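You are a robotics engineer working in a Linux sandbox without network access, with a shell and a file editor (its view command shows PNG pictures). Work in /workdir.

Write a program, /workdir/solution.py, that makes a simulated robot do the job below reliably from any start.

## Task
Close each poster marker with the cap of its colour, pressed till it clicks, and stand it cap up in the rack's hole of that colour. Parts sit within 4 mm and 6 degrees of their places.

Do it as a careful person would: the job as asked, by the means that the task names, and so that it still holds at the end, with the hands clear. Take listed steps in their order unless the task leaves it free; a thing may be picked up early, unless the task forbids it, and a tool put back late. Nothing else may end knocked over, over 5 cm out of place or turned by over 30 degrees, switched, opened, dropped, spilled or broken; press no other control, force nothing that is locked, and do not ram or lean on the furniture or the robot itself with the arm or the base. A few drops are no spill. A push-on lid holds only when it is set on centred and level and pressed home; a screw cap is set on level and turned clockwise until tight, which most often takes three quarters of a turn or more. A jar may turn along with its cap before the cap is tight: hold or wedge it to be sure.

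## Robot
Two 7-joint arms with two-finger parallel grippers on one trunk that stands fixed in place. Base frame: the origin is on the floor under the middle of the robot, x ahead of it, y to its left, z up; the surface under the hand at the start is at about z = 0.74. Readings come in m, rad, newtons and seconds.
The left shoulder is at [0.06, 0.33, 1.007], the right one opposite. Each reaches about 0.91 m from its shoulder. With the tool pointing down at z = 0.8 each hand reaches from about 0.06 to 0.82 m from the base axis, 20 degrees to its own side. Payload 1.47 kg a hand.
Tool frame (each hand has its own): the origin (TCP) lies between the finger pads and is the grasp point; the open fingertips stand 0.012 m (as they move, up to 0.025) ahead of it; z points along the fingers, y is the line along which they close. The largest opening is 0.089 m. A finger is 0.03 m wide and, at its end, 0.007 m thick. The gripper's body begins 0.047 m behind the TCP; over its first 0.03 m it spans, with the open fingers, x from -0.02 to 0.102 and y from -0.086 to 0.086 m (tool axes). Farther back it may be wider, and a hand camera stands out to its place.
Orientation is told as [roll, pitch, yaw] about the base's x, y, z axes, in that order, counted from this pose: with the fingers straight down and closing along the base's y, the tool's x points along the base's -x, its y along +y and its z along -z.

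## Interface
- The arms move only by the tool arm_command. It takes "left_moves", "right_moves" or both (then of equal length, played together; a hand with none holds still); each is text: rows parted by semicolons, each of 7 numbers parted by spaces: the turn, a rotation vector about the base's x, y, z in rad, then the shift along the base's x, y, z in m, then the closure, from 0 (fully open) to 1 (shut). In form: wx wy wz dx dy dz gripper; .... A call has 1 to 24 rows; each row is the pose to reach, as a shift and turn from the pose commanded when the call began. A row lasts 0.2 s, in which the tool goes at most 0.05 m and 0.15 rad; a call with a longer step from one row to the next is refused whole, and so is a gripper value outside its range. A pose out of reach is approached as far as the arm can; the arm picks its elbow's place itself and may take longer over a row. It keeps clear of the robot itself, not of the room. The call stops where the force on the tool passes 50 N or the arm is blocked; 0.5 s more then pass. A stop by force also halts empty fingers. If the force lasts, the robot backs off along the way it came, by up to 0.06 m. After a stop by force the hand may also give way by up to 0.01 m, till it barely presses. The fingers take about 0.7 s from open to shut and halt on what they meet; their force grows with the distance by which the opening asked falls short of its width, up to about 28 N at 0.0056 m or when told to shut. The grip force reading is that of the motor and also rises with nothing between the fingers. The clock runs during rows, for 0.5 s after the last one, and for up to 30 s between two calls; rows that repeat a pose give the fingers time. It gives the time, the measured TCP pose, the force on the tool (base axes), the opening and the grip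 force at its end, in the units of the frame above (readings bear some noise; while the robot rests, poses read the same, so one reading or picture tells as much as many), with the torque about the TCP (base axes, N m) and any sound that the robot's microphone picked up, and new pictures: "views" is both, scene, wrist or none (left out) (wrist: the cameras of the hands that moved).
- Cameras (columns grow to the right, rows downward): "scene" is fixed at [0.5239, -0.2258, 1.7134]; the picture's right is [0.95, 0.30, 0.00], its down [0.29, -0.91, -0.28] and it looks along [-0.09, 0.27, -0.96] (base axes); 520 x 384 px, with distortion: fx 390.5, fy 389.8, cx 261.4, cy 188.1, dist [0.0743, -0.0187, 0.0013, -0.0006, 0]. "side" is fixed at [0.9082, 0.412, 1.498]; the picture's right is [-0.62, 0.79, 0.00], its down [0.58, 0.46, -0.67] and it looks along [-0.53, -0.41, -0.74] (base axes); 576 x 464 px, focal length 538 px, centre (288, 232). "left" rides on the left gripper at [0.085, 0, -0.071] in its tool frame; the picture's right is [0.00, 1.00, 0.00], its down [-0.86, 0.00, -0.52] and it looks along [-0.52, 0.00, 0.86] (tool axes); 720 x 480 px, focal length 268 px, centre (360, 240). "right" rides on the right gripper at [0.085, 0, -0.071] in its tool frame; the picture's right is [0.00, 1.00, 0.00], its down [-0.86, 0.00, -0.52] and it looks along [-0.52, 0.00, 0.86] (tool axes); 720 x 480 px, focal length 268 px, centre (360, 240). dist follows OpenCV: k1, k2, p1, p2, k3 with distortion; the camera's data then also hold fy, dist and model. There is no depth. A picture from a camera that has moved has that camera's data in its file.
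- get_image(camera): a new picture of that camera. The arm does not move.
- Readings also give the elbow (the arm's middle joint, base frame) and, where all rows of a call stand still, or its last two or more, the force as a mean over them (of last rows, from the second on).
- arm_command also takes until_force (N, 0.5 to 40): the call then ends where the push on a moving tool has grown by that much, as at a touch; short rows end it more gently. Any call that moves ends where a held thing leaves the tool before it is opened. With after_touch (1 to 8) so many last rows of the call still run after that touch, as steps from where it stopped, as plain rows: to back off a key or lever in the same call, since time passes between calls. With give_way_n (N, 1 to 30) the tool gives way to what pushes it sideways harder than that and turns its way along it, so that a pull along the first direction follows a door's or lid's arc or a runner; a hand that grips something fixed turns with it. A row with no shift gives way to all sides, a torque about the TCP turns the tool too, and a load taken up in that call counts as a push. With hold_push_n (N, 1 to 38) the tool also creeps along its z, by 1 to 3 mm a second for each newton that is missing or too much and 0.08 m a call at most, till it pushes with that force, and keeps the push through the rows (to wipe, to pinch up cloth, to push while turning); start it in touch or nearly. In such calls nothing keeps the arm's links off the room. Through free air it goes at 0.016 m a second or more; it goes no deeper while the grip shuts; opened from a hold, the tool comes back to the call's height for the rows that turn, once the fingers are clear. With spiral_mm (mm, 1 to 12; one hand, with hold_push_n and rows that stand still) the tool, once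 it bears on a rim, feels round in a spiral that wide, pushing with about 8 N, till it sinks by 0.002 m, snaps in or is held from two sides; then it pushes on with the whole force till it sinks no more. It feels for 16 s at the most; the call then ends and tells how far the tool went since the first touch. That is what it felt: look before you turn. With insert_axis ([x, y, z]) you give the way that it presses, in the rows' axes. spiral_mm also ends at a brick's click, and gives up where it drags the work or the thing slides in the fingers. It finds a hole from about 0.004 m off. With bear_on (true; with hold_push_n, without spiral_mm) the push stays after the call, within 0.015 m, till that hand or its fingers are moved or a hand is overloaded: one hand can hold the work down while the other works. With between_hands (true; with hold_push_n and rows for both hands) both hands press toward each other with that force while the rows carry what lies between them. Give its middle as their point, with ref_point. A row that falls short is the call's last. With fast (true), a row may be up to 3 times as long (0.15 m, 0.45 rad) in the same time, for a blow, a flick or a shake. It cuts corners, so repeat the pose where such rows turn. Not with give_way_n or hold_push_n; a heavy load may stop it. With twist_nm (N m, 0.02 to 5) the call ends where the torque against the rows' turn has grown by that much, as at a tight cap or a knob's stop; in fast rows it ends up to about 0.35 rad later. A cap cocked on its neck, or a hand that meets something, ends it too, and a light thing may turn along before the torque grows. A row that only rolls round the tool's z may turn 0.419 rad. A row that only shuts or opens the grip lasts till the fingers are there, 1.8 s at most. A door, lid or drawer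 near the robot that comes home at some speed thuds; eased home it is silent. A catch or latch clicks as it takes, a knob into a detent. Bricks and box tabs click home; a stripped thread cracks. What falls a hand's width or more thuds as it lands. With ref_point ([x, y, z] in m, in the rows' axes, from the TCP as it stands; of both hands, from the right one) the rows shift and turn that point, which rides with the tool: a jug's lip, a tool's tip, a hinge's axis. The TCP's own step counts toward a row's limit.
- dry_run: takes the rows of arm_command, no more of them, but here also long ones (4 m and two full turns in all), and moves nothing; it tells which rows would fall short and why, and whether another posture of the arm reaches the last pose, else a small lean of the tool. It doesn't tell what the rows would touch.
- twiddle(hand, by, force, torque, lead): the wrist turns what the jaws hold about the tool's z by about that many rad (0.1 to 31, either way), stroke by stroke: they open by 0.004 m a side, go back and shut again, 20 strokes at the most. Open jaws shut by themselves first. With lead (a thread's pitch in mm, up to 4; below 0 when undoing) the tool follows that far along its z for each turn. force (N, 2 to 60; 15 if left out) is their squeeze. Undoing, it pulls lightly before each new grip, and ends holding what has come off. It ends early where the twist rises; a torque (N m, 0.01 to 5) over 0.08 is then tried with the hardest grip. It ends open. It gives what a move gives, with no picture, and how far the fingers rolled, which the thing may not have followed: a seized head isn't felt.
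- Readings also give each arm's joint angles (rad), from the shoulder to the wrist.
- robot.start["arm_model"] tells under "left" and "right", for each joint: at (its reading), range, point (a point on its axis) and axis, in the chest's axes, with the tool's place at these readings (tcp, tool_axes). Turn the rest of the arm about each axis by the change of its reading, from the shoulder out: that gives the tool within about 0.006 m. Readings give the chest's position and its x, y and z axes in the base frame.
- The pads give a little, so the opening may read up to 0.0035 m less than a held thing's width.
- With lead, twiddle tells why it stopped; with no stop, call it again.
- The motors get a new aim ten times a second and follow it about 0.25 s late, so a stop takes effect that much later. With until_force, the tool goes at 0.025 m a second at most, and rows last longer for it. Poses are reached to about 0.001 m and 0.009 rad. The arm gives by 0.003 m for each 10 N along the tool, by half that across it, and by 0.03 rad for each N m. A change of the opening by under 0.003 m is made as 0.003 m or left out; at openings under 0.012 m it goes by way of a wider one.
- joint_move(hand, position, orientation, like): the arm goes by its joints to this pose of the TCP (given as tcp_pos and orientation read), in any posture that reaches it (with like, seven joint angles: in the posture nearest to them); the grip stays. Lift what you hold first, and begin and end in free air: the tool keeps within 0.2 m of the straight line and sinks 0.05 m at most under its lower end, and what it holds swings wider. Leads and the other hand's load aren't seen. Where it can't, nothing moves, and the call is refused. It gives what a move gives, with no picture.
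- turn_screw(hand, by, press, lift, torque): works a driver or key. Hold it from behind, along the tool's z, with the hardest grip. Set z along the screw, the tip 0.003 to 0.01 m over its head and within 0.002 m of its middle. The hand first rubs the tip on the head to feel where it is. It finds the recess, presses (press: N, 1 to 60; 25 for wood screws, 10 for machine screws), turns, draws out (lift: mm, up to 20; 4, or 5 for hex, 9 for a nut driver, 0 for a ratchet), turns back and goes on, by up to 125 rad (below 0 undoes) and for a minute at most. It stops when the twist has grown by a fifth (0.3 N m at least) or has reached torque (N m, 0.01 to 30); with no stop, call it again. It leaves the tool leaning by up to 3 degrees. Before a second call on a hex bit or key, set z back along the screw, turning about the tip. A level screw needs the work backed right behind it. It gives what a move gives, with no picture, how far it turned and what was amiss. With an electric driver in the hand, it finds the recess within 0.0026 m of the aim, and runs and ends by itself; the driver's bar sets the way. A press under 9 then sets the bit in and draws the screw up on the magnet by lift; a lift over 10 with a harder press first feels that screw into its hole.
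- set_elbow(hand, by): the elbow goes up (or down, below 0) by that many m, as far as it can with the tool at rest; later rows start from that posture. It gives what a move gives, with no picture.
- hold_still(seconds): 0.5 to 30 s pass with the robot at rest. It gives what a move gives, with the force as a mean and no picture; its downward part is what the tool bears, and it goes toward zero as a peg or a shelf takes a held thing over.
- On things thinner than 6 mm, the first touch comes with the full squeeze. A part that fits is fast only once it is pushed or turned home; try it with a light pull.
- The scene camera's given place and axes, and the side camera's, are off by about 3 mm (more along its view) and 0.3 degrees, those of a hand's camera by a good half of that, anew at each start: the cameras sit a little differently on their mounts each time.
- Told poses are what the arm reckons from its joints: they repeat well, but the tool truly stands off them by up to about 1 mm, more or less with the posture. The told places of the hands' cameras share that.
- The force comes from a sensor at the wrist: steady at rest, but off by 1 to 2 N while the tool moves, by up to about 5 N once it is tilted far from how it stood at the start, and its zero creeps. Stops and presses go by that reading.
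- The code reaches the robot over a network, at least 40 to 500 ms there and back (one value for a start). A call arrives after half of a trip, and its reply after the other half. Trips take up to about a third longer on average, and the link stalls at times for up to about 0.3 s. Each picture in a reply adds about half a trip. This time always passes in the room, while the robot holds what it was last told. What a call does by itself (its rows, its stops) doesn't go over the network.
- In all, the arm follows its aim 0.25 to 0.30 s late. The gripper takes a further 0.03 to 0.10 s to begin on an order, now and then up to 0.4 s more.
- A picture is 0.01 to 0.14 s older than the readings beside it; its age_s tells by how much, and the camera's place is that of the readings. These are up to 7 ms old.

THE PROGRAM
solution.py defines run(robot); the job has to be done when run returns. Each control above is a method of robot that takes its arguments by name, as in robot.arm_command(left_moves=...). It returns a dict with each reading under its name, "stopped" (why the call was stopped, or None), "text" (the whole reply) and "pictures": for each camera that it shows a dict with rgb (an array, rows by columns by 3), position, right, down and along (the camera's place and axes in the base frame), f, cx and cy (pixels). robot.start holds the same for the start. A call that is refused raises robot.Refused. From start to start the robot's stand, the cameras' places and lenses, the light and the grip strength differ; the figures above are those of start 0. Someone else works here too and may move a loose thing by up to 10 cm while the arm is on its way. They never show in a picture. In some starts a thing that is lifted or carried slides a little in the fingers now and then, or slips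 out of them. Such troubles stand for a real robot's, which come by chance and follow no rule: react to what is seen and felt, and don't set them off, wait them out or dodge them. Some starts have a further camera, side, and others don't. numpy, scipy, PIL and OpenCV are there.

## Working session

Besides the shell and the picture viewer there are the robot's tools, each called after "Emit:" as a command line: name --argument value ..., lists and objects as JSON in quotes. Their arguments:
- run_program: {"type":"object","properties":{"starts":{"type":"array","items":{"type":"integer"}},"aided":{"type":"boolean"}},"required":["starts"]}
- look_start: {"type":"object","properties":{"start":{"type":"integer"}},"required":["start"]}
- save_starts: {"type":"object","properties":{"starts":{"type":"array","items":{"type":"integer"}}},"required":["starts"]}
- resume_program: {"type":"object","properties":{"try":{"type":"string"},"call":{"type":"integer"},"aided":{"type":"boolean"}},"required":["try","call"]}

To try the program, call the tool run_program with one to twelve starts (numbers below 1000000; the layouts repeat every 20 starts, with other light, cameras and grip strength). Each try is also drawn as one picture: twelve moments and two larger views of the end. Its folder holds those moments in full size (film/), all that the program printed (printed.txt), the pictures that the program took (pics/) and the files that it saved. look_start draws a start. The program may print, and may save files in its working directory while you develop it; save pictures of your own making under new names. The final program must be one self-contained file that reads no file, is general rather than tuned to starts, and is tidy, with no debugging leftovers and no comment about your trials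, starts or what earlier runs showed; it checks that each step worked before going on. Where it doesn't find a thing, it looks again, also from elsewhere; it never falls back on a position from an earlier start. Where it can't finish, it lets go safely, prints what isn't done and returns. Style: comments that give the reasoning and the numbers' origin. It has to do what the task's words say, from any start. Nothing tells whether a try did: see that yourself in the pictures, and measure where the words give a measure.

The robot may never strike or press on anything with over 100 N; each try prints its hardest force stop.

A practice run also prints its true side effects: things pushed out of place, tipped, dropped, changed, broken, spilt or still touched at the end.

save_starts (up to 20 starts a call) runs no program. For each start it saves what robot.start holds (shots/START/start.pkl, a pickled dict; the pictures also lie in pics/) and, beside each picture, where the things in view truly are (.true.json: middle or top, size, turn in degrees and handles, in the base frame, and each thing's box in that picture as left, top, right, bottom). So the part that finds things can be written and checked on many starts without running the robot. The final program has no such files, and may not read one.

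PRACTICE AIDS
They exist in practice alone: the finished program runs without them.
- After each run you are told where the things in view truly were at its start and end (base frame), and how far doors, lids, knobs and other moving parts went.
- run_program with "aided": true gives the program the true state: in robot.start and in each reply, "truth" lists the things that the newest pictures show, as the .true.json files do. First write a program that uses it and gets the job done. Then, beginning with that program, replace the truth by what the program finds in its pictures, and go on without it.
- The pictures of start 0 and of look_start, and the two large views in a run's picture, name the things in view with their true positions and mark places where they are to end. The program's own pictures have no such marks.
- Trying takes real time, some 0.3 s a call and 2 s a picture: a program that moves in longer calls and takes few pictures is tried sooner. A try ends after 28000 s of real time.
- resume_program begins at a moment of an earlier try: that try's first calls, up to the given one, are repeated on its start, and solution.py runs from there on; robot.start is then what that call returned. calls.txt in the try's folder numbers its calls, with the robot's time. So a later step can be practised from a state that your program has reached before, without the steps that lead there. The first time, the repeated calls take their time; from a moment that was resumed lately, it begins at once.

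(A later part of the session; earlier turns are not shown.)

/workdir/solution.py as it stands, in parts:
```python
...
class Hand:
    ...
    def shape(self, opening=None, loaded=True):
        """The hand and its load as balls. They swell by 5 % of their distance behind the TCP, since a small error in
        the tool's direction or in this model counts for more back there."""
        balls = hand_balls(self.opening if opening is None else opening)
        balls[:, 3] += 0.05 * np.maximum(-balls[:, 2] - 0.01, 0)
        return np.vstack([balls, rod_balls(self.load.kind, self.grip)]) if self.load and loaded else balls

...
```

```bash
cd /workdir; ls runs/033_start4616 runs/033_start4616/film; for r in runs/033_start*; do echo "$r snaps: $(grep -c -i -E 'snap|click' $r/calls.txt) thuds: $(grep -c -i thud $r/calls.txt)"; done; head -3 runs/033_start4616/calls.txt; md5sum solution.py dev/final_d.py
```

```text
runs/033_start4616:
calls.txt
film
film.png
pics
printed.txt
solution.py

runs/033_start4616/film:
00_0s.png
01_28s.png
02_86s.png
03_124s.png
04_172s.png
05_236s.png
06_364s.png
07_502s.png
08_621s.png
09_726s.png
10_893s.png
11_1005s.png
runs/033_start4004 snaps: 0 thuds: 0
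runs/033_start4106 snaps: 0 thuds: 0
runs/033_start4208 snaps: 0 thuds: 0
runs/033_start4310 snaps: 0 thuds: 0
runs/033_start4412 snaps: 0 thuds: 0
runs/033_start4514 snaps: 0 thuds: 0
runs/033_start4616 snaps: 0 thuds: 0
runs/033_start4718 snaps: 0 thuds: 0
runs/033_start4801 snaps: 0 thuds: 0
runs/033_start4903 snaps: 0 thuds: 0
runs/033_start5005 snaps: 0 thuds: 0
runs/033_start5111 snaps: 0 thuds: 0
1 1.2 s get_image
2 3.7 s joint_move
3 4.0 s get_image
d0f6f923acf9aba77d1cfd65a52f66df  solution.py
d0f6f923acf9aba77d1cfd65a52f66df  dev/final_d.py
```

View /workdir/runs/033_start4616/film.png

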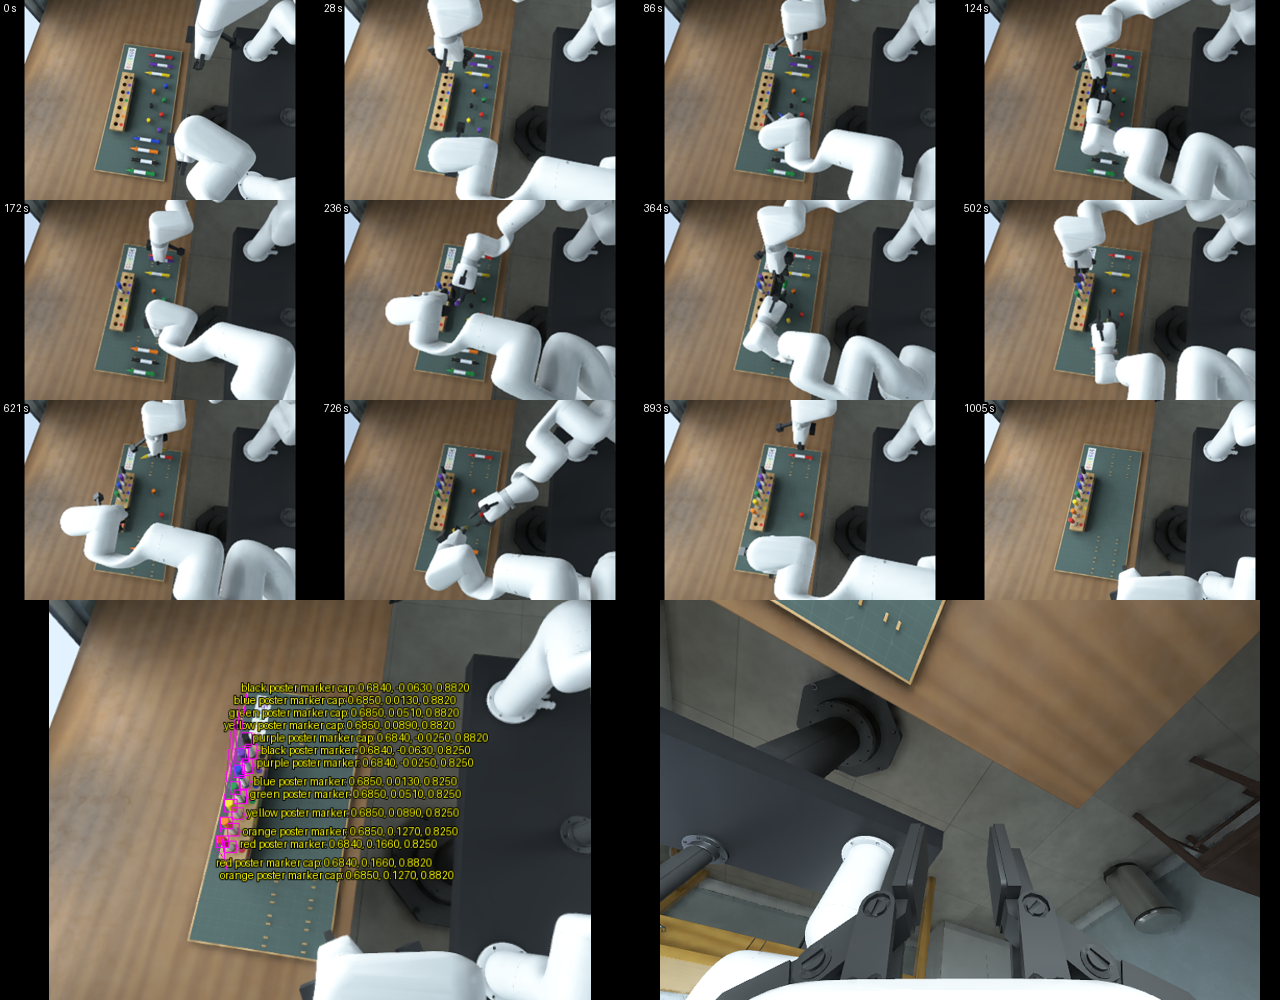

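View /workdir/runs/033_start4208/film.png

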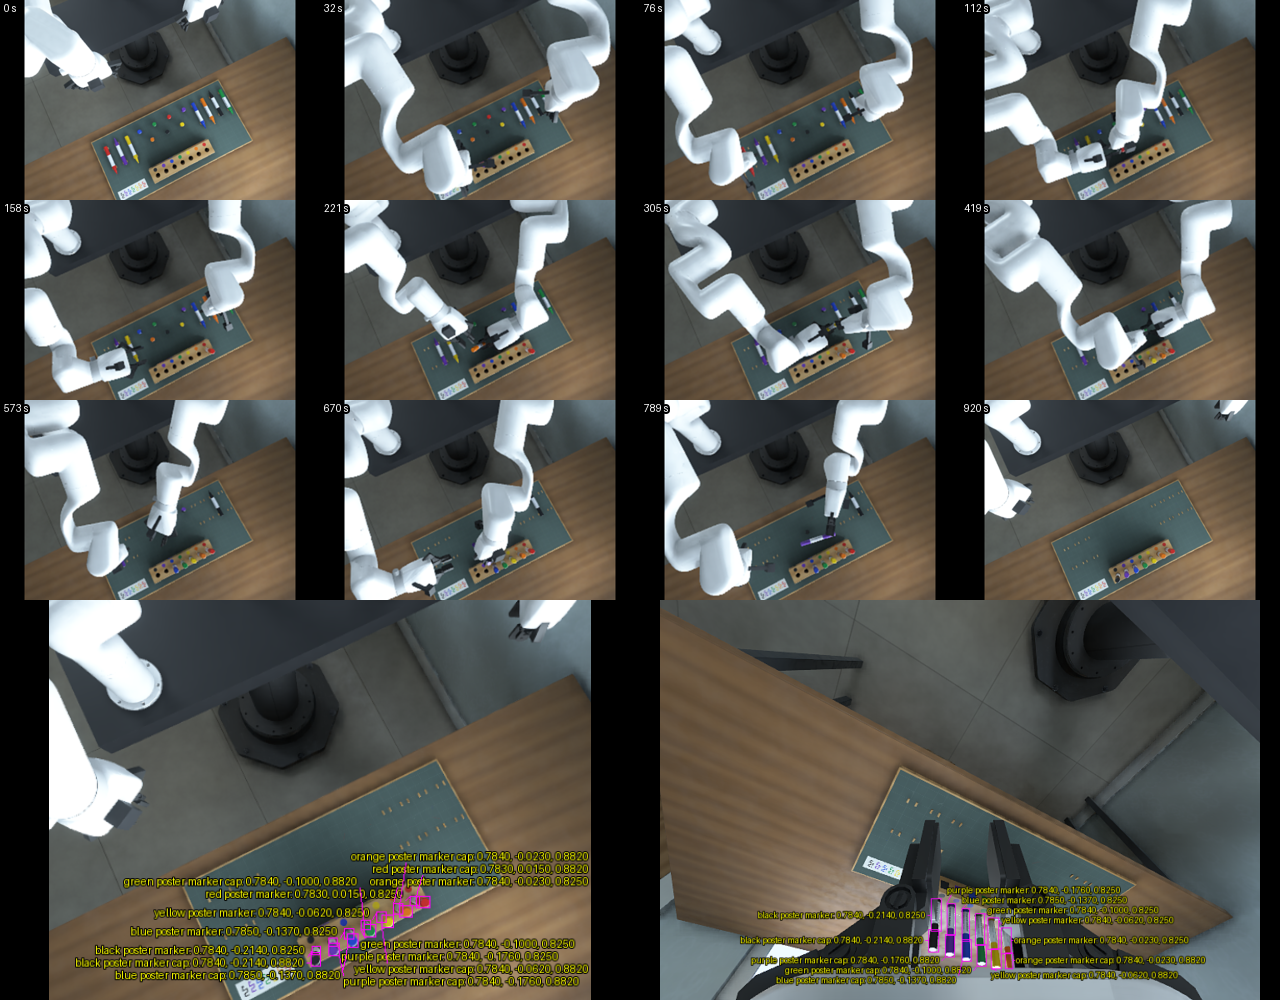

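```bash
cd /workdir; python - <<'E'
import glob,cv2,numpy as np
ims=[]
for r in sorted(glob.glob('runs/033_start*')):
    f=sorted(glob.glob(r+'/film/*.png'))[-1]; im=cv2.imread(f)
    h,w=im.shape[:2]; s=min(480/w,360/h); im=cv2.resize(im,None,fx=s,fy=s,interpolation=cv2.INTER_AREA)
    c=np.zeros((360,480,3),np.uint8); c[:im.shape[0],:im.shape[1]]=im
    cv2.putText(c,r[-4:],(5,22),0,0.7,(0,255,255),2); ims.append(c)
cv2.imwrite('/tmp/ends.png',np.vstack([np.hstack(ims[i:i+4]) for i in (0,4,8)]))
E
cmp solution.py runs/033_start5111/solution.py && echo same
```

```text
same
```

View /tmp/ends.png

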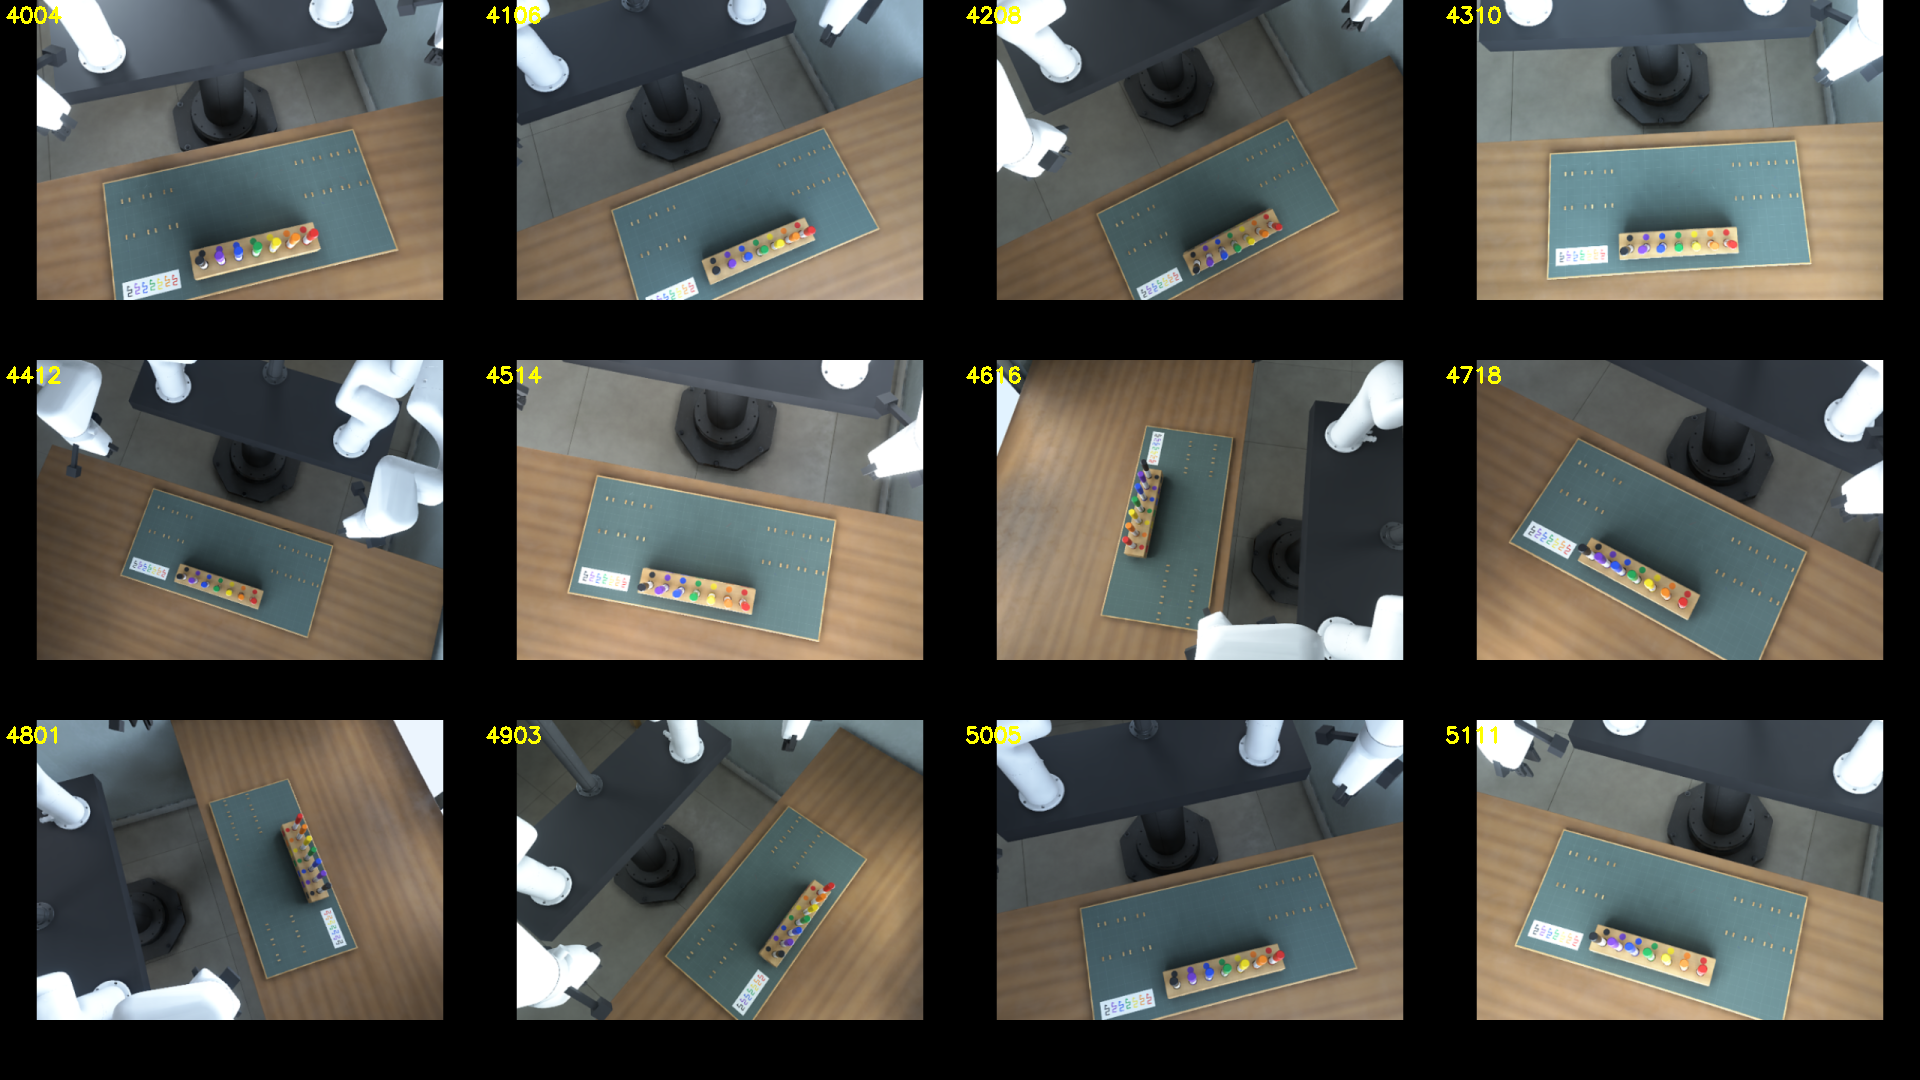

